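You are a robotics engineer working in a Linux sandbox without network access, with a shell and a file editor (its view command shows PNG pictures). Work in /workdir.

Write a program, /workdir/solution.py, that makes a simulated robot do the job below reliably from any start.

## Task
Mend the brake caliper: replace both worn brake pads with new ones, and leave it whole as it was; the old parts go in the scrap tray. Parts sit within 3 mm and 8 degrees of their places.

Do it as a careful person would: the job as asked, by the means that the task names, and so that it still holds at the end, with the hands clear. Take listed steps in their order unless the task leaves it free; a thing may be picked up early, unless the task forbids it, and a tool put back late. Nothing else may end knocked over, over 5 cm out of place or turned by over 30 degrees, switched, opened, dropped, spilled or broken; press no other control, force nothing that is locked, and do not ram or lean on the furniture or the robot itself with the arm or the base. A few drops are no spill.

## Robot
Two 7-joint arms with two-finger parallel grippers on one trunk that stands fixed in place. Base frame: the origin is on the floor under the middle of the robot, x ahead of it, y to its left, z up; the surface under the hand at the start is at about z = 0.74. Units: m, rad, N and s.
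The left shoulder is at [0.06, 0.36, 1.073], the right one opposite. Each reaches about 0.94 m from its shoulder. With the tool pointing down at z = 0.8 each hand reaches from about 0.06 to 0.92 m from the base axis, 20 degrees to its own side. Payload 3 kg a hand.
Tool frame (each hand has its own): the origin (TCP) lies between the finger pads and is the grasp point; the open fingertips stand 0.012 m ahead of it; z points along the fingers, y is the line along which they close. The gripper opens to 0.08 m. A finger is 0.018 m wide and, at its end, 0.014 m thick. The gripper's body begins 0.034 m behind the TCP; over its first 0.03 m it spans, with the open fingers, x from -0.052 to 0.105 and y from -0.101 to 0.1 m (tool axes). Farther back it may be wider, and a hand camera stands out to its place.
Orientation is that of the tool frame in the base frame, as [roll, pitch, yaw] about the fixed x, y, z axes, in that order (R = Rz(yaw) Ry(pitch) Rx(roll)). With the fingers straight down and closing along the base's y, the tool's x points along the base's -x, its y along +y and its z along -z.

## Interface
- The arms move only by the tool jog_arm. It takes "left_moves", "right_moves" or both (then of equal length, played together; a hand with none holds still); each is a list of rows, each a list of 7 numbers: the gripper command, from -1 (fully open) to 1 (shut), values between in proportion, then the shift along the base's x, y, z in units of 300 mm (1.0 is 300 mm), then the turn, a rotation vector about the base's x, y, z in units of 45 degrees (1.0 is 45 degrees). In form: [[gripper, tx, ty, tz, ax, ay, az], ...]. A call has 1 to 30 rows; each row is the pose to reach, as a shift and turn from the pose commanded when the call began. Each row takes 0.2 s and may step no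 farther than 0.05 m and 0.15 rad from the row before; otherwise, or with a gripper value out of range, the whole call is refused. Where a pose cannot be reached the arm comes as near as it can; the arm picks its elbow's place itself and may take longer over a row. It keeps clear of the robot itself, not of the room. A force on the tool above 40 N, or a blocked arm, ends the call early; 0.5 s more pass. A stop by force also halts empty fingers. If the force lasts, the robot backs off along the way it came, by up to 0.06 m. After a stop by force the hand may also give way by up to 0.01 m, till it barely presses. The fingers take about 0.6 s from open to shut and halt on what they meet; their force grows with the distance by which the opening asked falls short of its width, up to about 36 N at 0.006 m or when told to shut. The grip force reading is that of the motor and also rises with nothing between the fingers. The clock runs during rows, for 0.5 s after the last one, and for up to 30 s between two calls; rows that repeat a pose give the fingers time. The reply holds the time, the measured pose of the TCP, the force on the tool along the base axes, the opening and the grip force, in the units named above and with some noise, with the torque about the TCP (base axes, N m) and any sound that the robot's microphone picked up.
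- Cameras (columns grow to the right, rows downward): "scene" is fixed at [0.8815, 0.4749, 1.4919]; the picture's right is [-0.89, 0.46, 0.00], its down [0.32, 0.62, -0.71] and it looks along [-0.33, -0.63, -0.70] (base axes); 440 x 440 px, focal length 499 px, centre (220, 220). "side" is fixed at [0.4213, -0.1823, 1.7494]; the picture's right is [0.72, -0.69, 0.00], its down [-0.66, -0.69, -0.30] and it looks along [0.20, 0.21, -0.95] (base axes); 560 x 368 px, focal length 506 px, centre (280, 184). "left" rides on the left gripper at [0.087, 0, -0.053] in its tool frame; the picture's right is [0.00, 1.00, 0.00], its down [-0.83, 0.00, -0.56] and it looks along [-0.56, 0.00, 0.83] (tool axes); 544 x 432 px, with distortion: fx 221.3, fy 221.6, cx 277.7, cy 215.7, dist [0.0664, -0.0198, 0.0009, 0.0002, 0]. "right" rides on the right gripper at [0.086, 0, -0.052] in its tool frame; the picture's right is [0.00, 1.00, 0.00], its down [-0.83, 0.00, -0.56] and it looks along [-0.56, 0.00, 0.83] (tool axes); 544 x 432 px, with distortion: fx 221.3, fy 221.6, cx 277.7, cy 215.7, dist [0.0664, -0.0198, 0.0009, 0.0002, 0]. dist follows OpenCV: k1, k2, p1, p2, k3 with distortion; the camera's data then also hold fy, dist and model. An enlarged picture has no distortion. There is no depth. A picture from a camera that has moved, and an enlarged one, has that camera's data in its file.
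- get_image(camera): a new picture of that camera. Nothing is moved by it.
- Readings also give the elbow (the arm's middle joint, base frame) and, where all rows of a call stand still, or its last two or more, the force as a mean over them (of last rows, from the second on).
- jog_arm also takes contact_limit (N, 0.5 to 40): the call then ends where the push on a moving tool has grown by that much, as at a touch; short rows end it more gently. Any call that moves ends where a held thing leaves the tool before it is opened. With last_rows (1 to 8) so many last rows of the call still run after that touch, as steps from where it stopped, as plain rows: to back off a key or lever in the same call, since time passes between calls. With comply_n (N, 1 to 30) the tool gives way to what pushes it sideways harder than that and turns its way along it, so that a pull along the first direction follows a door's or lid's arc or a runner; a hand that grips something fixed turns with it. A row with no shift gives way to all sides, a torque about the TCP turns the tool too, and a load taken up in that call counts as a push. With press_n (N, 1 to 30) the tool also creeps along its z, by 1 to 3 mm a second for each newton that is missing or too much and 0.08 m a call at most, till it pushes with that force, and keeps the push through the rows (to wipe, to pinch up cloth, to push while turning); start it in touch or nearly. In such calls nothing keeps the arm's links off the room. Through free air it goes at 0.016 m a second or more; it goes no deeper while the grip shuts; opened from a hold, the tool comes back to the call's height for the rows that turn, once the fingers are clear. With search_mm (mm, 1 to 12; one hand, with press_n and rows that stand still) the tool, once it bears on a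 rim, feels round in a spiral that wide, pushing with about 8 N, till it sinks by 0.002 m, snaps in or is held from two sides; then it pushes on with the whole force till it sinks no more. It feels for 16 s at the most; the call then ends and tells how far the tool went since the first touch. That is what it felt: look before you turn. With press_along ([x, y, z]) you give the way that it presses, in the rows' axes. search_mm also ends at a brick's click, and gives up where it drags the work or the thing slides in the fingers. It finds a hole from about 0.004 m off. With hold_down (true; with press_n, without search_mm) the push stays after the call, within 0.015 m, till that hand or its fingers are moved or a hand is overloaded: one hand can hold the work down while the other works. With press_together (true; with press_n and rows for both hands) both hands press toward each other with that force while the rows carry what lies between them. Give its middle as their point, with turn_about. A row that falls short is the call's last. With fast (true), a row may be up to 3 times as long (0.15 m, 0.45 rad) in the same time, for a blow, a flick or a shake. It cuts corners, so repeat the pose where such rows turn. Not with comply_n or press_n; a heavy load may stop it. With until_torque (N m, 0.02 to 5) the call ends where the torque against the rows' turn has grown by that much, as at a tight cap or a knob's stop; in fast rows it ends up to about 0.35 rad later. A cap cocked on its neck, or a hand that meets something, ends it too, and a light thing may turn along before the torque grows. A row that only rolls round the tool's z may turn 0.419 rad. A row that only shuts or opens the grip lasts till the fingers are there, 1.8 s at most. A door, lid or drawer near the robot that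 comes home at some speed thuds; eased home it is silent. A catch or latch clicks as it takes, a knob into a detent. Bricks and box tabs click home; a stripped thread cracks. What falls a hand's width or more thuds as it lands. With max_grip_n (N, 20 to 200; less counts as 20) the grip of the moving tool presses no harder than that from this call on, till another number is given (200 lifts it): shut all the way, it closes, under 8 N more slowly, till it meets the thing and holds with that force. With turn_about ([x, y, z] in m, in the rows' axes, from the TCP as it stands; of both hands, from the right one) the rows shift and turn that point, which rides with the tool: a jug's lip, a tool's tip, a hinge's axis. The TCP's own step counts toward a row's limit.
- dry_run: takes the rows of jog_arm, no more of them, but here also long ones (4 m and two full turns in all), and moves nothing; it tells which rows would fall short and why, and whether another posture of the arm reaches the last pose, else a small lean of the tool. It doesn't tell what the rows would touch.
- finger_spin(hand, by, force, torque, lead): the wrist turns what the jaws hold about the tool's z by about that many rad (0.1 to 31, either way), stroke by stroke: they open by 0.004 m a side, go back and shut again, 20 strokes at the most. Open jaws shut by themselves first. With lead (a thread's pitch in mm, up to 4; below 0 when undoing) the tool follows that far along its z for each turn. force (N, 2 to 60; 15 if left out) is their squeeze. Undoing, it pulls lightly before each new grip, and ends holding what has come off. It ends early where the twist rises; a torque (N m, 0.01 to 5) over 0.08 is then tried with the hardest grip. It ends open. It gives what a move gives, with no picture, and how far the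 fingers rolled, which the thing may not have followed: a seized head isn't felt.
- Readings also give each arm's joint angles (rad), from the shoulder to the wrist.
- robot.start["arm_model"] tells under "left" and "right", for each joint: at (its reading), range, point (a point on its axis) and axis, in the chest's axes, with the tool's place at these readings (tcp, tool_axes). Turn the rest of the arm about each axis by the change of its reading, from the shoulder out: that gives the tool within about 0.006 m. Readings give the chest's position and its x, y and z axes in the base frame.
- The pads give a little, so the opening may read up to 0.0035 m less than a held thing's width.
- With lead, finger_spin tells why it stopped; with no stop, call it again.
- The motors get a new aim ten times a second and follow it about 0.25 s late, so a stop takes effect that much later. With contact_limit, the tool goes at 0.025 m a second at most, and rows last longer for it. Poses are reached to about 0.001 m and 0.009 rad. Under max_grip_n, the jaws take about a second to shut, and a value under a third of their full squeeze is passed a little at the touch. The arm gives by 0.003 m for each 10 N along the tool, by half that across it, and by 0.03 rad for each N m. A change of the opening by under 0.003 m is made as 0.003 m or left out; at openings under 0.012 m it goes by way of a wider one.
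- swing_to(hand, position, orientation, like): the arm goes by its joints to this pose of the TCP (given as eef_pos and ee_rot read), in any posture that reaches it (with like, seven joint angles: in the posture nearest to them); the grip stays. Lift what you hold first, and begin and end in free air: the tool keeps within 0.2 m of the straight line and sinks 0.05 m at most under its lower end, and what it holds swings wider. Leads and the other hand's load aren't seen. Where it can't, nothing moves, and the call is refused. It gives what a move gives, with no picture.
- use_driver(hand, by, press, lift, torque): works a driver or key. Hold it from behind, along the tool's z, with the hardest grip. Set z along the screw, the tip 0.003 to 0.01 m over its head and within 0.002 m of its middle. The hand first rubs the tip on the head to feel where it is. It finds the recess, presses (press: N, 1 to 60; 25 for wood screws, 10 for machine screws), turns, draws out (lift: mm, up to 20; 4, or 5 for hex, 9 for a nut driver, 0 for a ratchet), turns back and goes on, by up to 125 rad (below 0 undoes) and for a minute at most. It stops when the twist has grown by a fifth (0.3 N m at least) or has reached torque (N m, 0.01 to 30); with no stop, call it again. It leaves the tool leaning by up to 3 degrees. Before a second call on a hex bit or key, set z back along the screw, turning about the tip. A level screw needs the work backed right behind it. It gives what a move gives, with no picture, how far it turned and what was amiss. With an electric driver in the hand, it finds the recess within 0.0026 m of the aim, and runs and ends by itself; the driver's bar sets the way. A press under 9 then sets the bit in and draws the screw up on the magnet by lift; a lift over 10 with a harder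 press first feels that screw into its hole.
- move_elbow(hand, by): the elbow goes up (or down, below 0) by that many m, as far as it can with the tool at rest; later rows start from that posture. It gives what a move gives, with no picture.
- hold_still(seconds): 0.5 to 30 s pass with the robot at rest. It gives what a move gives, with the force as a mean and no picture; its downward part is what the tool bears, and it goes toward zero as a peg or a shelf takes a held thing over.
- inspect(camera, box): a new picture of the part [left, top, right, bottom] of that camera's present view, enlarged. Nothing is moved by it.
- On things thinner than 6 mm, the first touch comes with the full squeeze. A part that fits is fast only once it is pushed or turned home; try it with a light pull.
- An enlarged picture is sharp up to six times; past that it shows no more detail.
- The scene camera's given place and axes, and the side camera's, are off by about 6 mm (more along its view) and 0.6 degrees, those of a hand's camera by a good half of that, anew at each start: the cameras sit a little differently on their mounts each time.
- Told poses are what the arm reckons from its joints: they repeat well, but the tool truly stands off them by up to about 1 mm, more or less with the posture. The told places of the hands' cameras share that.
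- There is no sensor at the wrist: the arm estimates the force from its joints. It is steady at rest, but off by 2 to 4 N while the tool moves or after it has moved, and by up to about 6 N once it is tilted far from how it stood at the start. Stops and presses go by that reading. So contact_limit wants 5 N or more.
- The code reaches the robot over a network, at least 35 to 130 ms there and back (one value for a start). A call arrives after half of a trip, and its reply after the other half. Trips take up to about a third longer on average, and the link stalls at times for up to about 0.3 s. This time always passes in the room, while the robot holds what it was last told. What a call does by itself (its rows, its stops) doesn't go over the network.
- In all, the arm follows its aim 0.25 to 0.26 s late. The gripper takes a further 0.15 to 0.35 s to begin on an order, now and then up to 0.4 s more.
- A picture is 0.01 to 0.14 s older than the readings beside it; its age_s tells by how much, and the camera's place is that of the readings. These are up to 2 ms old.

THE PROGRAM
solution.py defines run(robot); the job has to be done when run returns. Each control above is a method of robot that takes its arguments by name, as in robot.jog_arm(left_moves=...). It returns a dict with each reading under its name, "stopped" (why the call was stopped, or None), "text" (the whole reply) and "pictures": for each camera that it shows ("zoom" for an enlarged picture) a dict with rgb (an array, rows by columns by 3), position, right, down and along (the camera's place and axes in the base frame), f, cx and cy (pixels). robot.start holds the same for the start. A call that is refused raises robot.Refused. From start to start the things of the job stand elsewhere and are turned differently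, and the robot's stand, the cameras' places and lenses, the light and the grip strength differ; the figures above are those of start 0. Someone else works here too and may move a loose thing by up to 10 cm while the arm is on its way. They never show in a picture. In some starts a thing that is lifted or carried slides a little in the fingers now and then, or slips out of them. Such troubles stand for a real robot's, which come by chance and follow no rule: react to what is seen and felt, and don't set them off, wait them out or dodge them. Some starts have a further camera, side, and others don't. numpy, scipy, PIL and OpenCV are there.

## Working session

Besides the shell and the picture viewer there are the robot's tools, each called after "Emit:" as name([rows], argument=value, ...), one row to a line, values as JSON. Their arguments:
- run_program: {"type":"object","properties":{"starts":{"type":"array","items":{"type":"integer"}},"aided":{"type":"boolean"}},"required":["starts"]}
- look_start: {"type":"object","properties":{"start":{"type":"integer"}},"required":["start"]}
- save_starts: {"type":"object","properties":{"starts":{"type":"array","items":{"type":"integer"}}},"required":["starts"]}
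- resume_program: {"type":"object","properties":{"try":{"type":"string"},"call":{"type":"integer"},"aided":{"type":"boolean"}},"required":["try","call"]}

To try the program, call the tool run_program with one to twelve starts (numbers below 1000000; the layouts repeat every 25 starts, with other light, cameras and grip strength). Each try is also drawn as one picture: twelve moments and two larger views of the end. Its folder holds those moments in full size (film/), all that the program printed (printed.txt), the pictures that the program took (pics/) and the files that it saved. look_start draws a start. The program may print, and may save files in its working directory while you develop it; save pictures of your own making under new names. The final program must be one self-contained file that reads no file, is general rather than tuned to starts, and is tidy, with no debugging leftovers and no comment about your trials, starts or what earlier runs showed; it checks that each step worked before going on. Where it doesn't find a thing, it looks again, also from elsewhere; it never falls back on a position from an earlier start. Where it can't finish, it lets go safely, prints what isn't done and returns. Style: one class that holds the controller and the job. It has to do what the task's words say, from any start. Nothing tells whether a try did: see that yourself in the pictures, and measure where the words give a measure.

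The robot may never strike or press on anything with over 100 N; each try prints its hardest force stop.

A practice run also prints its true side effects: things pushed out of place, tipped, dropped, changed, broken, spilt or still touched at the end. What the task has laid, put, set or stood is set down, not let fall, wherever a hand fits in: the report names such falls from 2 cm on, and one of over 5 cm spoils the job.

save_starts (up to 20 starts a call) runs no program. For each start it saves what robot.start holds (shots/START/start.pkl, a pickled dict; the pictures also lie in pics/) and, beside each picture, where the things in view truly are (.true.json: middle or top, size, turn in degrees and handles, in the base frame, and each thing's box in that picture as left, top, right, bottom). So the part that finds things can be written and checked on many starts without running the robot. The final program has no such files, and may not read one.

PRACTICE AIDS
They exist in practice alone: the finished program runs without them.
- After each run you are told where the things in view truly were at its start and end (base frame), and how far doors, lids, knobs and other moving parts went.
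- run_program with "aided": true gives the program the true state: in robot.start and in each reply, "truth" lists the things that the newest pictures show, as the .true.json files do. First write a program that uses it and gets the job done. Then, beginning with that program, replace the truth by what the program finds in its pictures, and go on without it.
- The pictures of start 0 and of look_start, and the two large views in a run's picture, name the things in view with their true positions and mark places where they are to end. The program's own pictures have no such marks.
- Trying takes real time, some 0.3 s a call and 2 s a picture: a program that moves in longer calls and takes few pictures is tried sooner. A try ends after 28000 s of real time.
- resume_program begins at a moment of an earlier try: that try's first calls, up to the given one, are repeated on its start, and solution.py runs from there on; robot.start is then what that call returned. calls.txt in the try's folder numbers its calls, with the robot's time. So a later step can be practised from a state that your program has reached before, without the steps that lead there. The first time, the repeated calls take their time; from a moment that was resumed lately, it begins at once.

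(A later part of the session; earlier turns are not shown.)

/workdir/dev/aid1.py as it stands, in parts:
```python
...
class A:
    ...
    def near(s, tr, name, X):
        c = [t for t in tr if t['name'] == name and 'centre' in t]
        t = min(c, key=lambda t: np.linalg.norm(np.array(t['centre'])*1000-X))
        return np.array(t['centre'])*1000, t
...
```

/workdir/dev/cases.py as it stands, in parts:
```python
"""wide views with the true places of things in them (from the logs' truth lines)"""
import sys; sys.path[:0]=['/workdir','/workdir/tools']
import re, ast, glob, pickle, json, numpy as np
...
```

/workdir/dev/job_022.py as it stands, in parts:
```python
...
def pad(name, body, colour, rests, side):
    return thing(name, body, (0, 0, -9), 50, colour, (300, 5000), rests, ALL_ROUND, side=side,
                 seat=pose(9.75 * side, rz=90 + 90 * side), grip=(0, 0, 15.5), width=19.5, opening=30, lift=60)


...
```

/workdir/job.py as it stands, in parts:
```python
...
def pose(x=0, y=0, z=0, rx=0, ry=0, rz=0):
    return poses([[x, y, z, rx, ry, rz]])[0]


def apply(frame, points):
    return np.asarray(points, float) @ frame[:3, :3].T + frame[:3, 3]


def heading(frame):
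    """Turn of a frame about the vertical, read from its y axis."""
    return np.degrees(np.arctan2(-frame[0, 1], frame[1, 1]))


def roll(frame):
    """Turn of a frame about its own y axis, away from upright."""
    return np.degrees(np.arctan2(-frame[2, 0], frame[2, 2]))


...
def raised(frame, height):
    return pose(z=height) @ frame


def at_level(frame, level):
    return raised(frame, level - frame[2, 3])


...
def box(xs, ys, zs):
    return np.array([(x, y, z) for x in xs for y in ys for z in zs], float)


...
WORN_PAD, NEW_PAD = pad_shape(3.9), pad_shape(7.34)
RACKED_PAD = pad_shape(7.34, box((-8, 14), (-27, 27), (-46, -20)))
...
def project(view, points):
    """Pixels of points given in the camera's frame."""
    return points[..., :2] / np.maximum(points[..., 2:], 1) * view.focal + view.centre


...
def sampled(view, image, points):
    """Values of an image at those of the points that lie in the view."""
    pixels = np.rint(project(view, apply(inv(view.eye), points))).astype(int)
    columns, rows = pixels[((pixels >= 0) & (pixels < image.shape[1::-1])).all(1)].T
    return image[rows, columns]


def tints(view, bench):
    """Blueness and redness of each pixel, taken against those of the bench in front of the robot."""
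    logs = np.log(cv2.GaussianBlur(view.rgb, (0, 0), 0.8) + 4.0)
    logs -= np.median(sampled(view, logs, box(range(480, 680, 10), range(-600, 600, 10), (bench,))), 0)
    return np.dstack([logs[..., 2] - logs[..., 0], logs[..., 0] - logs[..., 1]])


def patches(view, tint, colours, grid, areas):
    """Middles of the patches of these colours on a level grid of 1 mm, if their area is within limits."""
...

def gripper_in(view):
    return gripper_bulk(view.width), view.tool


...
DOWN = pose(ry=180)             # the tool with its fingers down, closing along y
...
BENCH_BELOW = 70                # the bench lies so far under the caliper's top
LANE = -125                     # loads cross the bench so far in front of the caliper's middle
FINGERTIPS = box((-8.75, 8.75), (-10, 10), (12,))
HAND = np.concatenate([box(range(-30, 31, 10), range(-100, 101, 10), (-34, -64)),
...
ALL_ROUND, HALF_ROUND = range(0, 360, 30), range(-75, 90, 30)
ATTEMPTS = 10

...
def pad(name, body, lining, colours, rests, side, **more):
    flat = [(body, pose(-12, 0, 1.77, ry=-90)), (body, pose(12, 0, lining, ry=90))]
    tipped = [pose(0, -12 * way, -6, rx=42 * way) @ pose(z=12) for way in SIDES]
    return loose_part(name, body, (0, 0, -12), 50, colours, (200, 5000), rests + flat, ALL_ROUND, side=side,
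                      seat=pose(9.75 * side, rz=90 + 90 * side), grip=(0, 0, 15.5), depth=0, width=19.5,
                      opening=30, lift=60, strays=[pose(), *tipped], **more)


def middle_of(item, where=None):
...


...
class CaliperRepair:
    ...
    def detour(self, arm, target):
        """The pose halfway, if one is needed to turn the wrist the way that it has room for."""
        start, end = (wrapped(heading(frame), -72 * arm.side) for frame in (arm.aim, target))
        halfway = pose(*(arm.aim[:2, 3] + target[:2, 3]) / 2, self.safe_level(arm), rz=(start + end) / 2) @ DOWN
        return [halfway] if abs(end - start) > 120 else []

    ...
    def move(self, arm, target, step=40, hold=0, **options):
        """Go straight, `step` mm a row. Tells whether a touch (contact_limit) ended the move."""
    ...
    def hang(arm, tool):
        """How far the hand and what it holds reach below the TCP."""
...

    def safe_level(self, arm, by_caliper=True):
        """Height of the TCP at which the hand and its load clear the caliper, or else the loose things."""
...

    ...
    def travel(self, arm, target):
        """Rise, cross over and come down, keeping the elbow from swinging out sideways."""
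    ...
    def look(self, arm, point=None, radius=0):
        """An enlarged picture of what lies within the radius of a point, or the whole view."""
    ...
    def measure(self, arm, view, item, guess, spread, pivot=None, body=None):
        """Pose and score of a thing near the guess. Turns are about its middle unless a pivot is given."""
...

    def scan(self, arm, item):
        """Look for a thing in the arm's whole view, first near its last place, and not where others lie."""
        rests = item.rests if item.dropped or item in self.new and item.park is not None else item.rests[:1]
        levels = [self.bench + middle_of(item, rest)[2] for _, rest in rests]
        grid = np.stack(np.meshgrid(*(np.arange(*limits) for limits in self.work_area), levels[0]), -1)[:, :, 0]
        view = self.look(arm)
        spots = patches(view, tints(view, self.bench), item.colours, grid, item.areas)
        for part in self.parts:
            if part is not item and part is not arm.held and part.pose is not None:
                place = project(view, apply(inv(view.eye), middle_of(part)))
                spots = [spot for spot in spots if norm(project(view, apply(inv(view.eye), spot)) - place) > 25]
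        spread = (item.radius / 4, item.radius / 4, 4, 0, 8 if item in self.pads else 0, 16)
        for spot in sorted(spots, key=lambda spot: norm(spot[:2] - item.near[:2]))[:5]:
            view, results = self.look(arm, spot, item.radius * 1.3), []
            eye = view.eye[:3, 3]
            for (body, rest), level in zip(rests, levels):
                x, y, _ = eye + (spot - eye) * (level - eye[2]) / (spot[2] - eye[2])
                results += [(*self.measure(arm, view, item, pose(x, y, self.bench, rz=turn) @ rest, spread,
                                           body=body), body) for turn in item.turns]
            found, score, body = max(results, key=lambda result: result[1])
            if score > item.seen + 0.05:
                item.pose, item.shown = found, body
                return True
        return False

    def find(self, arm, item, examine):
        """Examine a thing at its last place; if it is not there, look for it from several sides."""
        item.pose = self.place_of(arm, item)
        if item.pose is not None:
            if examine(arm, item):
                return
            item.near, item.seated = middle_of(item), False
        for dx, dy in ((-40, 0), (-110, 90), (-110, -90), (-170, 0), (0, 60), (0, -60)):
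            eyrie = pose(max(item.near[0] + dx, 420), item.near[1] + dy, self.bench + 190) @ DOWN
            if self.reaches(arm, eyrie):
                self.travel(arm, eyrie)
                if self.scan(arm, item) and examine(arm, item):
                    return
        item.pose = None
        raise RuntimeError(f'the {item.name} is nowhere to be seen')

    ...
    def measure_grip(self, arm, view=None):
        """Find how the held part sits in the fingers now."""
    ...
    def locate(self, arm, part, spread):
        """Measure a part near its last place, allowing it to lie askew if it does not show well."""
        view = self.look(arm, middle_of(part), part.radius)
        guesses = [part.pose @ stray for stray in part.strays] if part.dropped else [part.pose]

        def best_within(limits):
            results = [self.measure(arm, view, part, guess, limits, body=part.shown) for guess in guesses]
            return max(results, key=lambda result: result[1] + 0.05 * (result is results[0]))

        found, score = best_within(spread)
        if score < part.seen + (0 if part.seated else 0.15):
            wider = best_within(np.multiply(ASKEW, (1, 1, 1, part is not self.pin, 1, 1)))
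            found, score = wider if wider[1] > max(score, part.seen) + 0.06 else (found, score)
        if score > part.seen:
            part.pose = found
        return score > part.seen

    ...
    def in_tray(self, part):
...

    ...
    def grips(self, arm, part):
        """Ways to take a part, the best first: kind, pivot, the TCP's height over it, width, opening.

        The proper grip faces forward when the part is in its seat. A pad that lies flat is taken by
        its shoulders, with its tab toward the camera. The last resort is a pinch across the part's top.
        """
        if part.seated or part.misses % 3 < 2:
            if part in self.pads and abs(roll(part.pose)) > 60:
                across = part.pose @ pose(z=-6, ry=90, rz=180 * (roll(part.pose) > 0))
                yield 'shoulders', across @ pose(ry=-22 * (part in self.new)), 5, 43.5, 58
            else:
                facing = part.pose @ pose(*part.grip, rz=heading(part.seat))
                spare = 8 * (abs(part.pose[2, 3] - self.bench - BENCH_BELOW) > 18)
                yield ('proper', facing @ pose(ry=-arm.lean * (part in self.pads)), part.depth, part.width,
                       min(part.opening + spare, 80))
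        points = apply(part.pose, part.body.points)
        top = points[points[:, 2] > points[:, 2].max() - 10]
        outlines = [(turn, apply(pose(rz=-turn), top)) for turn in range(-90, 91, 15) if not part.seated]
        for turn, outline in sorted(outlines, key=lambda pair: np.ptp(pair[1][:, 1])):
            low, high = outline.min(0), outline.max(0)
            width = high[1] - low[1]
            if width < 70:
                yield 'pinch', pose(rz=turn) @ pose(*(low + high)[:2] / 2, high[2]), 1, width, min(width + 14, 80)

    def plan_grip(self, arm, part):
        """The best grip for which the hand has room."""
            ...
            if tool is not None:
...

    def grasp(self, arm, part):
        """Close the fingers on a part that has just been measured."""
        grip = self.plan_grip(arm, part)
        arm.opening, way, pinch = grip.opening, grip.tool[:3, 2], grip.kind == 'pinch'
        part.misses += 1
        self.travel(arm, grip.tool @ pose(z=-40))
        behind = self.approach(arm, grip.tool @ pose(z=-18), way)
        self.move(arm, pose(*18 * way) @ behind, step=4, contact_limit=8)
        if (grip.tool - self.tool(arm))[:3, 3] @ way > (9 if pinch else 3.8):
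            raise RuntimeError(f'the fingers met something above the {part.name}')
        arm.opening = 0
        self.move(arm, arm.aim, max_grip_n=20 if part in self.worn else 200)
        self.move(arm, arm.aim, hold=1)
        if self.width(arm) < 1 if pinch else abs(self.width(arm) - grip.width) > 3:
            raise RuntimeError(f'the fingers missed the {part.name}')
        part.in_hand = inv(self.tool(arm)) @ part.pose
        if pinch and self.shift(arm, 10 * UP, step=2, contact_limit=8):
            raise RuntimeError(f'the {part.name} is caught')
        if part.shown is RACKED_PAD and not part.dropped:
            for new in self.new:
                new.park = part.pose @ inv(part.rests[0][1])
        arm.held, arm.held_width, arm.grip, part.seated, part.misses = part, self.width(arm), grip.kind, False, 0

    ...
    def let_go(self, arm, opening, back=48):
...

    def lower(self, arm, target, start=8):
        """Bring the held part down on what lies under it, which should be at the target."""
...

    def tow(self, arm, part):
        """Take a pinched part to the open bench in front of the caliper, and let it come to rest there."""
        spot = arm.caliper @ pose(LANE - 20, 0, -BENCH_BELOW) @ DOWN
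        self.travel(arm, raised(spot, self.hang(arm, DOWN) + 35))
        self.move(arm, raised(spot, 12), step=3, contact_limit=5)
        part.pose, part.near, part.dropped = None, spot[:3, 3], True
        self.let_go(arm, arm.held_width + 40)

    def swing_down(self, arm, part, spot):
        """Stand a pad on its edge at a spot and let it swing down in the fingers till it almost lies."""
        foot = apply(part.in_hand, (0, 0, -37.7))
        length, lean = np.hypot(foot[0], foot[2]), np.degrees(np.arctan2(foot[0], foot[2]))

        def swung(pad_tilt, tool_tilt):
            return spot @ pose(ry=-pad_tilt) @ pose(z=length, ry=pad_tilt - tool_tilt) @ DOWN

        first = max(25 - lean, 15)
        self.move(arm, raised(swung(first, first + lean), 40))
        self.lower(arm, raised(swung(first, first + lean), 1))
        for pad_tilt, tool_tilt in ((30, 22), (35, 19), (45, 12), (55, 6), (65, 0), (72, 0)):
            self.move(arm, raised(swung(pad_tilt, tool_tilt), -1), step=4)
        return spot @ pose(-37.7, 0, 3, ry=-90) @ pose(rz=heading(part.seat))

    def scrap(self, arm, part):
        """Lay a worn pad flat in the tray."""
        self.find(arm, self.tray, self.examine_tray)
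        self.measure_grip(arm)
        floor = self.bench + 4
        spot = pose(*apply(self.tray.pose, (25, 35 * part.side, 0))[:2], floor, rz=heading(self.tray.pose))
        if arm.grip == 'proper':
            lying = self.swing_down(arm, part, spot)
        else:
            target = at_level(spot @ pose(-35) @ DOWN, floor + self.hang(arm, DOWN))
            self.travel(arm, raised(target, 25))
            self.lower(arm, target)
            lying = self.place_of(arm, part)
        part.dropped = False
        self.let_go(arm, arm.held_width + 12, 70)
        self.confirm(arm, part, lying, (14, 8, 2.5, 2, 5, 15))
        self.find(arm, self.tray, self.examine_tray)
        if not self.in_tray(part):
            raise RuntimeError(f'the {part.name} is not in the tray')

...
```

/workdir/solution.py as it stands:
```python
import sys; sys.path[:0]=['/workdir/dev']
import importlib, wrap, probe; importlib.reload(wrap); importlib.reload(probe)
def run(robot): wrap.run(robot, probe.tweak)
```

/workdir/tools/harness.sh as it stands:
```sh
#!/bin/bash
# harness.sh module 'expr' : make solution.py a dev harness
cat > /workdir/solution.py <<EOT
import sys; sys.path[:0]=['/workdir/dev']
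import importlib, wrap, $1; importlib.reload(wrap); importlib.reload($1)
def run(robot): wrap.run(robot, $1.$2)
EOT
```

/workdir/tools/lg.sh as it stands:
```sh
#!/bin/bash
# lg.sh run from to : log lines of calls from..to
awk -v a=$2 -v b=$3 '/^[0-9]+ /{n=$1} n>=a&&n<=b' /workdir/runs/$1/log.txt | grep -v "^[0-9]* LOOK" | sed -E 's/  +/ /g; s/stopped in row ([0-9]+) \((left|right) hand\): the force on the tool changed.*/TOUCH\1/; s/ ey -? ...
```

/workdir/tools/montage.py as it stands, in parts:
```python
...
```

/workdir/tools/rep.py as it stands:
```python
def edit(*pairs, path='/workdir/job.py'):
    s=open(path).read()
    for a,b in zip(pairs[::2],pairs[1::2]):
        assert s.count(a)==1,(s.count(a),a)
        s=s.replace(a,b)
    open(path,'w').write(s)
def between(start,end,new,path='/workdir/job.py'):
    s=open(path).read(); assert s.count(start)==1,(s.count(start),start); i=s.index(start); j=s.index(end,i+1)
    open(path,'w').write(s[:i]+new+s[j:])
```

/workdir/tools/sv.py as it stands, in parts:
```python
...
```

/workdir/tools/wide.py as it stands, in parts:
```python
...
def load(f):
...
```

```bash
cd /workdir; cat > /tmp/p3.py <<'EOF'
import sys; sys.path[:0]=['/workdir/tools']
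from rep import edit, between
edit('''    flat = [(body, pose(-12, 0, 1.77, ry=-90)), (body, pose(12, 0, lining, ry=90))]
''', '''    rests = [*rests, *((body, pose(z=height, ry=angle) @ pose(z=12))
                       for height, angle in ((1.77, -90), (lining, 90), (22, -45), (22, 45)))]
''', "rests + flat, ALL_ROUND", "rests, ALL_ROUND",
'''FINGERTIPS = box(''', '''CLEARING = pose(-205, 50, -BENCH_BELOW)     # open bench, where a fallen part is taken to be gripped anew
FINGERTIPS = box(''', 'ATTEMPTS = 10', 'ATTEMPTS = 12',
'''        halfway = pose(*(arm.aim[:2, 3] + target[:2, 3]) / 2, self.safe_level(arm), rz=(start + end) / 2) @ DOWN
        return [halfway] if abs(end - start) > 120 else []''', '''        x, y, z = (arm.aim[:3, 3] + target[:3, 3]) / 2
        return [pose(x, y, max(z, self.safe_level(arm)), rz=(start + end) / 2) @ DOWN] * int(abs(end - start) > 120)''')

between('''    def scan(self, arm, item):''', '''    def find(self, arm''', '''    def recognise(self, arm, item, spot):
        """Tell whether the thing is what shows at a spot, trying the ways in which it can rest there."""
        view = self.look(arm, spot, item.radius * 1.3)
        eye, floor, best = view.eye[:3, 3], self.bench, (None, item.seen + 0.05, None)

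        def sighted(level):
            return eye + (spot - eye) * (level - eye[2]) / (spot[2] - eye[2])

        if item.dropped and norm(apply(inv(arm.caliper), sighted(floor + BENCH_BELOW + 8))[:2]) < 52:
            floor += BENCH_BELOW
        spread = (item.radius / 4, item.radius / 4, *((10, 4, 23) if item.dropped else (4, 0, 4)), 16)
        for body, rest in item.rests if item.dropped else item.rests[:1]:
            x, y, _ = sighted(floor + middle_of(item, rest)[2])
            for turn in item.turns if best[1] < 0.65 else ():
                found, score = self.measure(arm, view, item, pose(x, y, floor, rz=turn) @ rest, spread, body=body)
                if score > best[1] and (body is not NEW_PAD or right_side_up(view, found)):
                    best = found, score, body
        if best[2]:
            item.pose, _, item.shown = best
        return bool(best[2])

    def scan(self, arm, item):
        """Look for a thing in the arm's whole view, first near its last place, and not where others lie."""
        level = self.bench + middle_of(item, item.rests[0][1])[2]
        grid = np.stack(np.meshgrid(*(np.arange(*limits) for limits in self.work_area), level), -1)[:, :, 0]
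        view = self.look(arm)
        spots = patches(view, tints(view, self.bench), item.colours, grid, item.areas)
        for part in self.parts:
            if part is not item and part is not arm.held and part.pose is not None:
                place = project(view, apply(inv(view.eye), middle_of(part)))
                spots = [spot for spot in spots if norm(project(view, apply(inv(view.eye), spot)) - place) > 25]
        spots.sort(key=lambda spot: norm(spot[:2] - item.near[:2]))
        return any(self.recognise(arm, item, spot) for spot in spots[:5])

''')
edit('''def gripper_in(view):''', '''def right_side_up(view, placed):
    """Whether a new pad shows grey where this pose turns its lining to the camera, and blue where it does not."""
    red, _, blue = sampled(view, view.rgb, apply(placed, box((1.8,), range(-9, 10), range(-26, -14)))).sum(0)
    return (blue < 1.3 * red) == (apply(inv(placed), view.eye[:3, 3])[0] > 0)


def gripper_in(view):''',
'''        item.pose = None
        raise RuntimeError(f'the {item.name} is nowhere''', '''        item.pose, item.dropped = None, item in self.parts
        raise RuntimeError(f'the {item.name} is nowhere''',
"        if score < part.seen + (0 if part.seated else 0.15):", "        if part.dropped or score < part.seen + (0 if part.seated else 0.15):")

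between('''        The proper grip faces forward when''', '''        points = apply(part.pose, part.body.points)
        top''', '''        The proper grip faces forward when the part is in its seat. A new pad that lies flat in the
        clearing is taken by its shoulders, at a slant from which the hand can stand it up. The last
        resort is a pinch across the part's top.
        """
        flat = part in self.pads and abs(roll(part.pose)) > 50
        offset = inv(arm.caliper @ CLEARING) @ part.pose
        if flat and part in self.new and norm(offset[:3, 3]) < 40 and offset[0, 2] > 0.9:
            across = part.pose @ pose(z=-4, ry=-90, rz=180 * (roll(part.pose) < 0))
            yield 'shoulders', across @ pose(ry=47), 0, 43.5, 58
        if not flat and (part.seated or part.misses % 3 < 2):
            facing = part.pose @ pose(*part.grip, rz=heading(part.seat)) @ pose(ry=-arm.lean * (part in self.pads))
            spare = 8 * (abs(part.pose[2, 3] - self.bench - BENCH_BELOW) > 18)
            yield 'proper', facing, part.depth, part.width, min(part.opening + spare, 80)
''')
edit('''        if part.shown is RACKED_PAD and not part.dropped:
            for new in self.new:
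                new.park = part.pose @ inv(part.rests[0][1])
''', '''        if part.shown is RACKED_PAD and part.park is None:
            for new in self.new:
                new.park = part.pose @ inv(part.rests[0][1])
''')
between('''    def tow(self, arm, part):''', '''    def swing_down''', '''    def tray_spot(self, arm, part):
        self.find(arm, self.tray, self.examine_tray)
        return at_level(self.tray.pose @ pose(0, 35 * part.side), self.bench + 4)

    def tow(self, arm, part):
        """Put a pinched part down in the clearing, its top end ahead; or in the tray if it is a worn pad."""
        if part in self.worn:
            spot = self.tray_spot(arm, part)
        else:
            spot = arm.caliper @ CLEARING @ pose(rz=180 * (part in self.new and part.in_hand[0, 2] > 0))
        self.travel(arm, raised(spot @ DOWN, self.hang(arm, DOWN) + 35))
        self.move(arm, raised(spot @ DOWN, 12), step=3, contact_limit=5)
        part.pose, part.near, part.dropped = None, spot[:3, 3], True
        self.let_go(arm, arm.held_width + 12)

''')
between('''    def swing_down(self''', '''        self.let_go(arm, arm.held_width + 12, 70)''', '''    def scrap(self, arm, part):
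        """Stand a worn pad on its edge in the tray, and let it swing down in the fingers till it almost lies."""
        spot = self.tray_spot(arm, part) @ pose(25)
        self.measure_grip(arm)
        foot = apply(part.in_hand, (0, 0, -37.7))
        length, lean = np.hypot(foot[0], foot[2]), np.degrees(np.arctan2(foot[0], foot[2]))

        def swung(pad_tilt, tool_tilt):
            return spot @ pose(ry=-pad_tilt) @ pose(z=length, ry=pad_tilt - tool_tilt) @ DOWN

        first = max(25 - lean, 15)
        self.move(arm, raised(swung(first, first + lean), 40))
        self.lower(arm, raised(swung(first, first + lean), 1))
        for pad_tilt, tool_tilt in ((30, 22), (35, 19), (45, 12), (55, 6), (65, 0), (72, 0)):
            self.move(arm, raised(swung(pad_tilt, tool_tilt), -1), step=4)
        lying, part.dropped = spot @ pose(-37.7, 0, 3, ry=-90) @ pose(rz=heading(part.seat)), False
''')
EOF
python3 /tmp/p3.py; python3 -c "import job"; awk 'length>120' job.py; wc -l job.py; tools/harness.sh drops "make([3,4,5,6], modes=('path',), stop=7)"
```

```text
1155 job.py
```

Emit:
run_program(starts=[26,31,32,35], aided=true)

```text
start 26: the program ran to its end; ended at 1638 s after 669 calls; force stops 1, the hardest at 40 N; side effects: worn pad was dropped, not set down; picture: runs/032_start26/film.png
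truly, at the start (base frame, m): new brake pad middle [0.729, 0.259, 0.776], turned -90.0 degrees; new brake pad middle [0.729, 0.191, 0.776], turned -90.0 degrees; dust cover middle [0.755, -0.01, 0.828], turned -90.0 degrees; scrap tray top [0.745, -0.275, 0.744], turned -90.0 degrees; scrap tray middle [0.745, -0.275, 0.754], turned -90.0 degrees
truly, at the end (base frame, m): new brake pad middle [0.594, 0.08, 0.753], turned -90.0 degrees; new brake pad middle [0.599, 0.08, 0.744], turned -90.0 degrees; pad spring middle [0.571, -0.291, 0.746], turned -90.0 degrees; pad pin middle [0.571, -0.202, 0.745], turned -90.0 degrees; dust cover middle [0.573, -0.383, 0.758], turned -89.0 degrees; worn brake pad middle [0.631, -0.257, 0.768], turned -90.0 degrees; worn brake pad middle [0.662, -0.017, 0.742], turned 78.0 degrees; scrap tray top [0.746, -0.275, 0.744], turned -90.0 degrees; blue plug middle [0.559, -0.6, 0.746], turned -180.0 degrees; black plug middle [0.627, -0.585, 0.746], turned -180.0 degrees; scrap tray middle [0.746, -0.275, 0.754], turned -90.0 degrees; yellow plug middle [0.697, -0.595, 0.746], turned -180.0 degrees
FAIL 3 worn [96-247] at -125 -246 50 > -125 -246 -41 y0 t0 r | fingers met something abov; stopped in row 1 (right ha; hand falls short of its ai
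FAIL 4 worn [247-392] at -123 0 41 > -125 0 -41 y180 t0 rr | stopped in row 5 (right ha; fingers missed ; there is no room to take 
FAIL 5 new [392-541] at -124 16 58 > -146 21 -65 y171 t90 rPS | something lies under 
FAIL 6 new [541-669] at -119 268 23 > -93 268 -66 y0 t90 rPS | something lies under

start 31: the program ran to its end; ended at 1258 s after 468 calls; force stops 0; side effects: none; picture: runs/032_start31/film.png
truly, at the start (base frame, m): new brake pad middle [0.579, 0.259, 0.776], turned -90.0 degrees; new brake pad middle [0.579, 0.191, 0.776], turned -90.0 degrees; dust cover middle [0.605, -0.01, 0.828], turned -90.0 degrees; scrap tray top [0.595, -0.275, 0.744], turned -90.0 degrees; scrap tray middle [0.595, -0.275, 0.754], turned -90.0 degrees; leaflet middle [0.841, -0.075, 0.873], turned -84.0 degrees
truly, at the end (base frame, m): new brake pad middle [0.512, 0.071, 0.744], turned -91.0 degrees; new brake pad middle [0.449, 0.08, 0.744], turned -90.0 degrees; pad spring middle [0.42, -0.29, 0.746], turned -90.0 degrees; pad pin middle [0.419, -0.202, 0.745], turned -90.0 degrees; dust cover middle [0.42, -0.38, 0.758], turned -90.0 degrees; worn brake pad middle [0.595, -0.31, 0.746], turned -90.0 degrees; worn brake pad middle [0.479, -0.184, 0.768], turned 90.0 degrees; scrap tray top [0.595, -0.275, 0.744], turned -90.0 degrees; scrap tray middle [0.595, -0.275, 0.754], turned -90.0 degrees; black plug middle [0.477, -0.585, 0.746], turned -180.0 degrees; blue plug middle [0.409, -0.6, 0.746], turned -180.0 degrees; yellow plug middle [0.547, -0.595, 0.746], turned -180.0 degrees
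ok 3 worn [96-157] at -99 0 56 > -105 0 -68 y0 t90 rP
FAIL 4 worn [157-249] at -125 -122 0 > -125 -173 -42 y180 t0 r | fingers missed ; there is no room to take 
FAILstopped in row 5 (left hand):  5 new [249-419] at -125 64 56 > -149 72 -66 y135 t90 rPS | something lies under 
FAILstopped in row 4 (left hand):  6 new [419-468] at -125 107 0 > -155 89 -66 y0 t90 r | there is no room to take

start 32: the program ran to its end; ended at 1164 s after 531 calls; force stops 1, the hardest at 40 N; side effects: none; picture: runs/032_start32/film.png
truly, at the start (base frame, m): new brake pad middle [0.629, 0.359, 0.776], turned -90.0 degrees; new brake pad middle [0.629, 0.291, 0.776], turned -90.0 degrees; dust cover middle [0.655, 0.09, 0.828], turned -90.0 degrees; scrap tray top [0.645, -0.175, 0.744], turned -90.0 degrees; scrap tray middle [0.645, -0.175, 0.754], turned -90.0 degrees; leaflet middle [0.916, 0.025, 0.873], turned -102.0 degrees
truly, at the end (base frame, m): new brake pad middle [0.499, 0.18, 0.753], turned -90.0 degrees; new brake pad middle [0.5, 0.18, 0.744], turned -90.0 degrees; pad spring middle [0.469, 0.371, 0.746], turned -90.0 degrees; pad pin middle [0.47, 0.279, 0.745], turned -90.0 degrees; dust cover middle [0.469, 0.46, 0.758], turned -90.0 degrees; worn brake pad middle [0.537, -0.21, 0.768], turned -90.0 degrees; worn brake pad middle [0.647, -0.141, 0.746], turned 90.0 degrees; scrap tray top [0.645, -0.175, 0.744], turned -90.0 degrees; black plug middle [0.527, -0.485, 0.746], turned -180.0 degrees; blue plug middle [0.459, -0.5, 0.746], turned -180.0 degrees; scrap tray middle [0.645, -0.175, 0.754], turned -90.0 degrees; yellow plug middle [0.597, -0.495, 0.746], turned -180.0 degrees
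FAIL 3 worn [96-196] at -123 -245 0 > -123 -255 -42 y0 t0 r | fingers missed ; there is no room to take 
ok 4 worn [196-266] at -94 0 56 > -162 0 -69 y180 t90 rP | stopped in row 1 (right ha
FAIL 5 new [266-405] at -113 0 57 > -93 0 -66 y180 t90 rPS | something lies under 
FAIL 6 new [405-531] at -102 268 22 > -99 268 -66 y0 t90 rPS | something lies under

start 35: the program ran to its end; ended at 1858 s after 544 calls; force stops 0; side effects: none; picture: runs/032_start35/film.png
truly, at the start (base frame, m): new brake pad middle [0.579, 0.309, 0.776], turned -90.0 degrees; new brake pad middle [0.579, 0.241, 0.776], turned -90.0 degrees; dust cover middle [0.605, 0.04, 0.828], turned -90.0 degrees; scrap tray top [0.595, -0.225, 0.744], turned -90.0 degrees; scrap tray middle [0.595, -0.225, 0.754], turned -90.0 degrees; leaflet middle [0.839, -0.014, 0.873], turned -95.0 degrees
truly, at the end (base frame, m): new brake pad middle [0.599, 0.04, 0.8], turned -90.0 degrees; new brake pad middle [0.611, 0.04, 0.8], turned 90.0 degrees; pad spring middle [0.42, 0.319, 0.746], turned -90.0 degrees; pad pin middle [0.421, 0.239, 0.745], turned 73.0 degrees; dust cover middle [0.42, 0.41, 0.758], turned -90.0 degrees; worn brake pad middle [0.51, -0.107, 0.742], turned -90.0 degrees; worn brake pad middle [0.595, -0.19, 0.746], turned 91.0 degrees; scrap tray top [0.595, -0.225, 0.744], turned -90.0 degrees; scrap tray middle [0.595, -0.225, 0.754], turned -90.0 degrees; black plug middle [0.477, -0.535, 0.746], turned -180.0 degrees; blue plug middle [0.409, -0.55, 0.746], turned -180.0 degrees; yellow plug middle [0.547, -0.545, 0.746], turned -180.0 degrees
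FAIL 3 worn [97-299] at -125 -110 1 > -126 -152 -41 y0 t0 r |  is nowhere to be seen; fingers missed 
ok 4 worn [299-374] at -64 0 57 > -120 0 -67 y180 t90 rP
ok 5 new [374-431] at 8 0 42 > 5 0 -10 y180 t1 rr
ok 6 new [431-542] at -125 45 2 > -95 23 -65 y0 t90 rPSr
```

```bash
cd /workdir; tools/lg.sh 032_start32 120 160 150 | grep -E "fit v|PRINT| T worn|grasp [lr]|dry" | sed 's/attempt\///; s/ F \[[^]]*\]//' | awk '!/(best_within|recognise) [A-Z_]*PAD 0\.[0-2]/' | head -24; echo; tools/lg.sh 032_start32 320 360 170 | grep -E "fit v|PRINT| T new|grasp [lr]|dry|lower" | sed 's/attempt\///' | awk '!/(best_within|recognise) [A-Z_]*PAD 0\.[0-3]/' | head -30
```

```text
121 grasp r t 136.3 [644.9 91.2 826.1 0.1 -0.1 0.1] w 30.4 g 0 
122 grasp r t 137.9 [645. 91.2 826.3 -0. -0.6 0.1] w 19.7 g 18 
123 grasp r t 138.9 [645.1 91.2 826.3 -0. -0.6 0.1] w 19.7 g 18 
PRINT near worn pad: left the tool (emulated)
 T worn brake pad (0.532, -0.165, 0.768) -90.0 0
 fit v15 recognise WORN_PAD 0.30 [ 546.5 -170.8 778.9 0.7 -35.5 15.8] d [ 11.3 -12. 7.2 0.6 9.5 -13.7]
 fit v15 recognise WORN_PAD 0.37 [ 548.9 -158.9 779.3 -1.3 -35.5 -9.2] d [14. 12.4 7.6 -1.1 9.4 19.8]
 fit v15 recognise WORN_PAD 0.34 [ 549.2 -156.6 779.2 1.3 35.9 170.1] d [-13.2 -14.5 7.5 1. -9.1 19.2]
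 fit v16 recognise WORN_PAD -0.00 [ 383.8 -185.3 743.2 -1.5 -87.6 146.1] d [12.2 11. 1. -0.1 2.4 -5.5]
 fit v16 recognise WORN_PAD -0.00 [ 384.1 -162.5 742.4 1.1 -88. -140.9] d [ 10.8 -11.6 0.3 0. 2. 10.2]
 fit v16 recognise WORN_PAD -0.00 [ 378.1 -179. 741.7 0.1 -88.1 -39. ] d [ 3.5 -11.3 -0.4 0. 1.9 -9. ]
 fit v16 recognise WORN_PAD -0.00 [ 384.1 -183.5 744.7 0.9 87.5 -38.5] d [-12.9 -8.6 0.3 0. -2.5 -9.3]
 fit v16 recognise WORN_PAD -0.00 [ 373.2 -181.1 770.1 -0.1 -49.5 62.5] d [-6. 12.5 0.4 -0.1 -4.5 2.4]
 fit v17 recognise WORN_PAD 0.31 [ 662.3 -180.5 776.7 -0.8 -50. -16. ] d [12. -5.7 7.1 -0.5 -5. 13.4]
 fit v17 recognise WORN_PAD 0.35 [ 661.4 -163. 772.7 1.9 54.7 170.7] d [ -2.8 -10. 3.8 1.1 9.7 19.4]
 fit v17 recognise WORN_PAD 0.31 [ 662.8 -172.8 776.7 -0. 50.8 -179.5] d [-8.6 0.5 7.1 -0. 5.8 0.5]
 fit v17 recognise WORN_PAD 0.32 [ 661. -172.8 773.6 -0.3 55.9 -167.6] d [ -7.1 2.2 5. -0.2 10.9 -17.4]
 fit v19 recognise WORN_PAD 0.32 [622.9 24. 740.4 177.2 -78. 2.6] d [-12.9 10.8 1.2 0.6 -11.9 -0.3]
 fit v19 recognise WORN_PAD 0.36 [618.3 26.9 741.6 178.3 68. 179.1] d [10.6 -6.4 2.3 0.7 21.9 0.9]
 fit v19 recognise WORN_PAD 0.32 [610.9 34.2 743. 178.4 71.6 -91.3] d [-10.3 -14.5 2.9 0.5 18.4 0.4]
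 fit v19 recognise WORN_PAD 0.48 [569.2 25.7 774.3 0. -38. 0.5] d [-5.4 7.6 2.9 0. 7. 0.5]
 fit v19 recognise WORN_PAD 0.48 [569.4 26.4 774.5 -1.8 -38.9 0.1] d [-8.3 4.3 3.2 -1.4 6.1 28.8]
 fit v19 recognise WORN_PAD 0.44 [568.1 28.6 775.9 0.5 38.7 179.4] d [ 6.4 -10.2 4.6 0.4 -6.3 -1. ]
 fit v20 best_within WORN_PAD 0.57 [548. 34.6 762.7 -4.6 -66.5 0.7] d [-17.5 8.1 -6.9 -2.1 -28.5 -3.1]

 T new brake pad (0.45, 0.141, 0.744) -90.0 90
 fit v41 recognise NEW_PAD 0.53 [457.5 140.6 748.1 159.8 -89.3 20. ] d [ 5.4 0.3 6.5 0.2 -0.7 -0.1]
 fit v41 recognise NEW_PAD 0.76 [ 457.4 140.6 748.2 -160.6 89.2 -160.8] d [-2.9 -0.4 1.1 -0.3 0.8 -0.1]
 fit v42 best_within NEW_PAD 0.87 [ 459.1 140.5 747.3 -172.3 88.4 -172.4] d [ 1.7 -0.1 -0.8 0. 0.9 0.1]
 fit v42 best_within NEW_PAD 0.88 [ 459.1 140.5 746.8 -179.3 87.5 -179.4] d [ 1.7 -0.1 -1.1 0.2 1.8 0.1]
342 grasp l t 867.2 [455.2 139.8 754.9 -0.4 48.4 -0.3] F [2.1 0.5 1.9] w 58.2 g 0 
343 grasp l t 868.9 [455. 139.8 754.8 -0.3 48.4 -0.2] F [1.1 0.8 0.8] w 43.3 g 36 
344 grasp l t 869.9 [455. 139.8 754.8 -0.3 48.4 -0.2] F [1.1 0.8 0.8] w 43.3 g 36 
 T new brake pad (0.63, 0.289, 0.807) -90.0 0
 fit v43 measure_grip NEW_PAD 0.81 [628.4 288.8 816.6 0.1 1.6 -0. ] d [-0.5 -0.6 0.2 0. -0.5 0.2]
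353 set_aside/lower l t 881.3 [619.1 289.2 804.8 0.2 -40.8 0. ] F [ 0.9 -0.4 2. ] w 43.3 g 36 
354 set_aside/lower l t 883.5 [619.1 289.6 793.6 0.2 -40.7 0.1] F [ 0.7 -0.3 3. ] w 43.3 g 36 TOUCH8
355 set_aside/lower l t 884.8 [618.7 289.6 793.5 -0.2 -40.9 0.2] F [ 0.4 -0.4 2.3] w 43.3 g 36 TOUCH4
PRINT far new pad: something lies under the far new pad
 T new brake pad (0.631, 0.29, 0.807) -90.0 1
 fit v44 measure_grip NEW_PAD 0.81 [629.5 289.9 816.3 0.2 2.5 0.1] d [ 0. -0. -0. -0.1 0.1 -0.1]
```

```bash
cd /workdir; python3 tools/sv.py 3 0.62 032_start32:15r,15,19,20,42,43 2>&1 | tail -3; tools/lg.sh 032_start35 431 542 170 | grep -E "set_aside/lower|measure_grip|T new" | sed 's/attempt\///' | head; python3 - <<'EOF'
import pickle,sys; sys.path[:0]=['/workdir','/workdir/dev']
import numpy as np, wrap
for r in ('032_start32','032_start35','032_start26','032_start31'):
    D=pickle.load(open(f'/workdir/runs/{r}/fits.pkl','rb'))
    print(r,[wrap.six(f['F']) for f in D['fits'] if f['name']=='RACKED_PAD' and f['by']=='best_within'][:1])
EOF
```

```text
 T new brake pad (0.611, 0.04, 0.8) 90.0 0
 T new brake pad (0.51, 0.063, 0.744) -90.0 90
 T new brake pad (0.399, 0.089, 0.744) -90.0 90
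 T new brake pad (0.578, 0.243, 0.807) -90.0 4
 fit v79 measure_grip NEW_PAD 0.82 [576.1 242.2 817.3 -0.1 4.1 0.2] d [-0.8 -0.1 0. -0.2 1. 0. ]
506 set_aside/lower l t 1805.3 [566. 242.3 805.7 -0.5 -41. 0.4] F [ 1. -4.2 0.6] w 43.5 g 26 
507 set_aside/lower l t 1807.5 [566.2 242.1 795.1 -0.5 -41.1 0.4] F [ 2.1 -1.9 3.1] w 43.5 g 26 TOUCH8
508 set_aside/lower l t 1810.1 [565.8 241.3 781.9 -0.4 -41.3 0.4] F [ 2.3 -2. 2.9] w 43.5 g 26 TOUCH9
 T new brake pad (0.58, 0.242, 0.776) -90.0 7
 T new brake pad (0.598, 0.041, 0.86) -90.0 1
032_start32 [array([627.7, 289.5, 785.4,   0.1,   2.2,  -0. ])]
032_start35 [array([575.5, 241.8, 785.7,  -0. ,   3.1,   0.2])]
032_start26 [array([728.7, 191.7, 785.5,  -0.1,   2.9,  -0.1])]
032_start31 [array([576.7, 190.1, 785.7,  -0. ,   2.4,  -0.1])]
```

View /tmp/a.png

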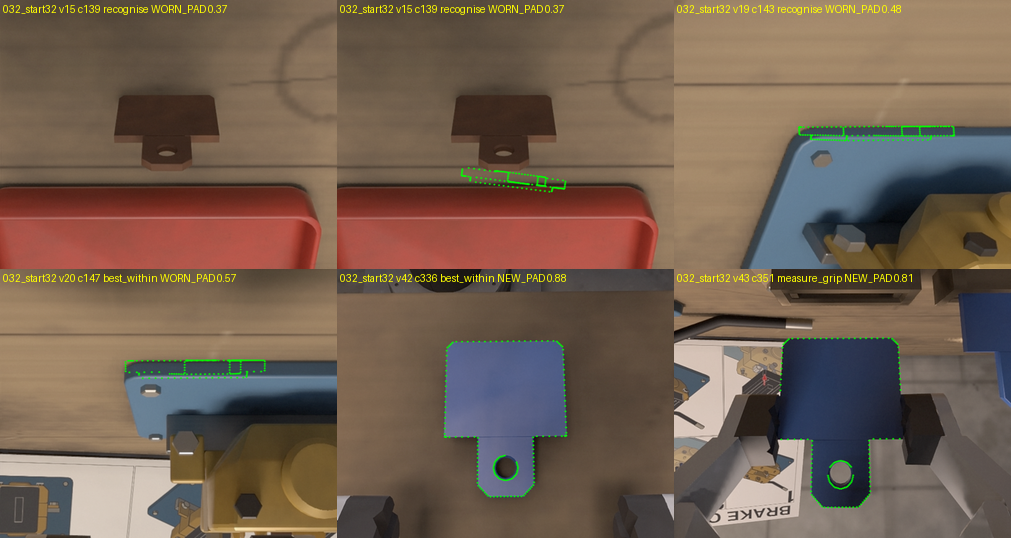

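```bash
cd /workdir; cat > /tmp/p4.py <<'EOF'
import sys; sys.path[:0]=['/workdir/tools']
from rep import edit, between
edit("((1.77, -90), (lining, 90), (22, -45), (22, 45))", "((1.77, -90), (lining, 90), (26, 0), (22, -45), (22, 45))",
'''        twins = [other for other in self.pads if item in self.pads and other is not item and other.pose is not None]
        return found, score * all(norm(middle_of(other) - middle_of(item, found)) > 8 for other in twins)
''', '''        if item in self.pads:
            eye = apply(inv(found), view.eye[:3, 3])
            edge_on = abs(eye[0]) < 0.25 * norm(eye)
            twin = any(norm(middle_of(other) - middle_of(item, found)) < 8
                       for other in self.pads if other is not item and other.pose is not None)
            score *= not (edge_on or twin)
        return found, score
''',
'''        """Measure a part from just behind its grip."""
        if not self.in_tray(part):
            grip = self.plan_grip(arm, part)
            arm.opening = grip.opening
            self.travel(arm, grip.tool @ pose(z=-48))
''', '''        """Measure a part from just behind its grip, or from above if it has to be pinched."""
        if not self.in_tray(part):
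            grip = self.plan_grip(arm, part)
            above = pose(*middle_of(part) + (25, 0, 85)) @ DOWN
            arm.opening = grip.opening
            self.travel(arm, above if grip.kind == 'pinch' else grip.tool @ pose(z=-48))
''',
"new.park = part.pose @ inv(part.rests[0][1])", "new.park = pose(*apply(part.pose, PAD_FOOT)[:2], self.bench, rz=heading(part.pose))",
"foot = apply(part.in_hand, (0, 0, -37.7))", "foot = apply(part.in_hand, PAD_FOOT)",
"spot @ pose(-37.7, 0, 3, ry=-90)", "spot @ pose(PAD_FOOT[2], 0, 3, ry=-90)",
"FINGERTIPS = box(", "PAD_FOOT = (0, 0, -37.7)\nFINGERTIPS = box(",
'''        self.move(arm, raised(target, start), step=20)
        for limit in (5, 8):
            self.move(arm, raised(target, -3), step=2, contact_limit=limit)
''', '''        for nudge, limit in ((0, 5), (0, 8), (-1.5, 8), (1.5, 8)):
            self.move(arm, pose(nudge, 0, start) @ target, step=20)
            self.move(arm, pose(nudge, 0, -3) @ target, step=2, contact_limit=limit)
''')
EOF
python3 /tmp/p4.py; python3 -c "import job"; awk 'length>120' job.py; grep -h "abandon" runs/032_start31/log.txt | cut -c1-220 | head -12
```

```text
245 abandon/let_go/open_to r t 836.0 [ 576.6 -123.  1079.4    0.2   -0.3   -0.3] F [-1.9  0.8 -0.3] w 69.0 g 0 ey -0.31 
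246 abandon/let_go r t 837.5 [ 576.4 -123.2 1127.6    0.2   -0.3   -0.3] F [-1.7  0.2 -1.1] w 69.0 g 0 ey -0.32 
247 abandon/stand_by/travel r t 839.7 [ 449.2 -390.9 1038.9    0.    -0.1   -0.1] F [0.  1.5 0.9] w 69.0 g 0 ey -0.45 
248 abandon/stand_by/travel r t 840.9 [ 449.7 -390.5 1039.2   -0.2    0.    -0.1] F [-2.4  1.7  0. ] w 69.0 g 0 ey -0.42 right hand out of reach, approached as far as the arm can: row 1
249 abandon/stand_by/travel r t 841.7 [ 449.7 -390.6 1039.2   -0.2    0.    -0.1] F [-2.4  1.5  0.1] w 69.0 g 0 ey -0.42 
409 abandon/withdraw/shift l t 1092.2 [574.4 189.6 855.1   0.1 -35.3  -0.8] F [-1.6 -0.8 -0.2] w 43.3 g 37 ey 0.20 
410 abandon/travel l t 1093.2 [574.2 190.8 875.5   0.1 -35.3  -0.7] F [ 0.9  0.5 -0.1] w 43.3 g 36 ey 0.21 
411 abandon/travel l t 1094.6 [479.7 190.3 875.5   0.1 -35.3  -0.7] F [ 1.5 -1.  -0.1] w 43.3 g 37 ey 0.21 
412 abandon/travel l t 1096.3 [434.5  80.1 876.    0.3   0.5  -0.3] F [ 0.   0.5 -0.8] w 43.3 g 36 ey 0.24 
413 abandon/travel l t 1097.7 [434.3  80.5 810.7   0.4   0.4  -0.2] F [ 0.  -0.2 -1.5] w 43.3 g 37 ey 0.18 
414 abandon/shift l t 1101.4 [434.8  80.2 771.8   0.    0.6  -0.2] F [-0.6  0.7  0.8] w 43.3 g 37 ey 0.15 stopped in row 15 (left hand): the force on the tool changed by as much as was asked; the commanded pose now l
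415 abandon/let_go/open_to l t 1103.0 [434.9  80.2 771.8   0.    0.6  -0.2] F [-0.7  0.7  0.3] w 53.3 g 0 ey 0.15 
```

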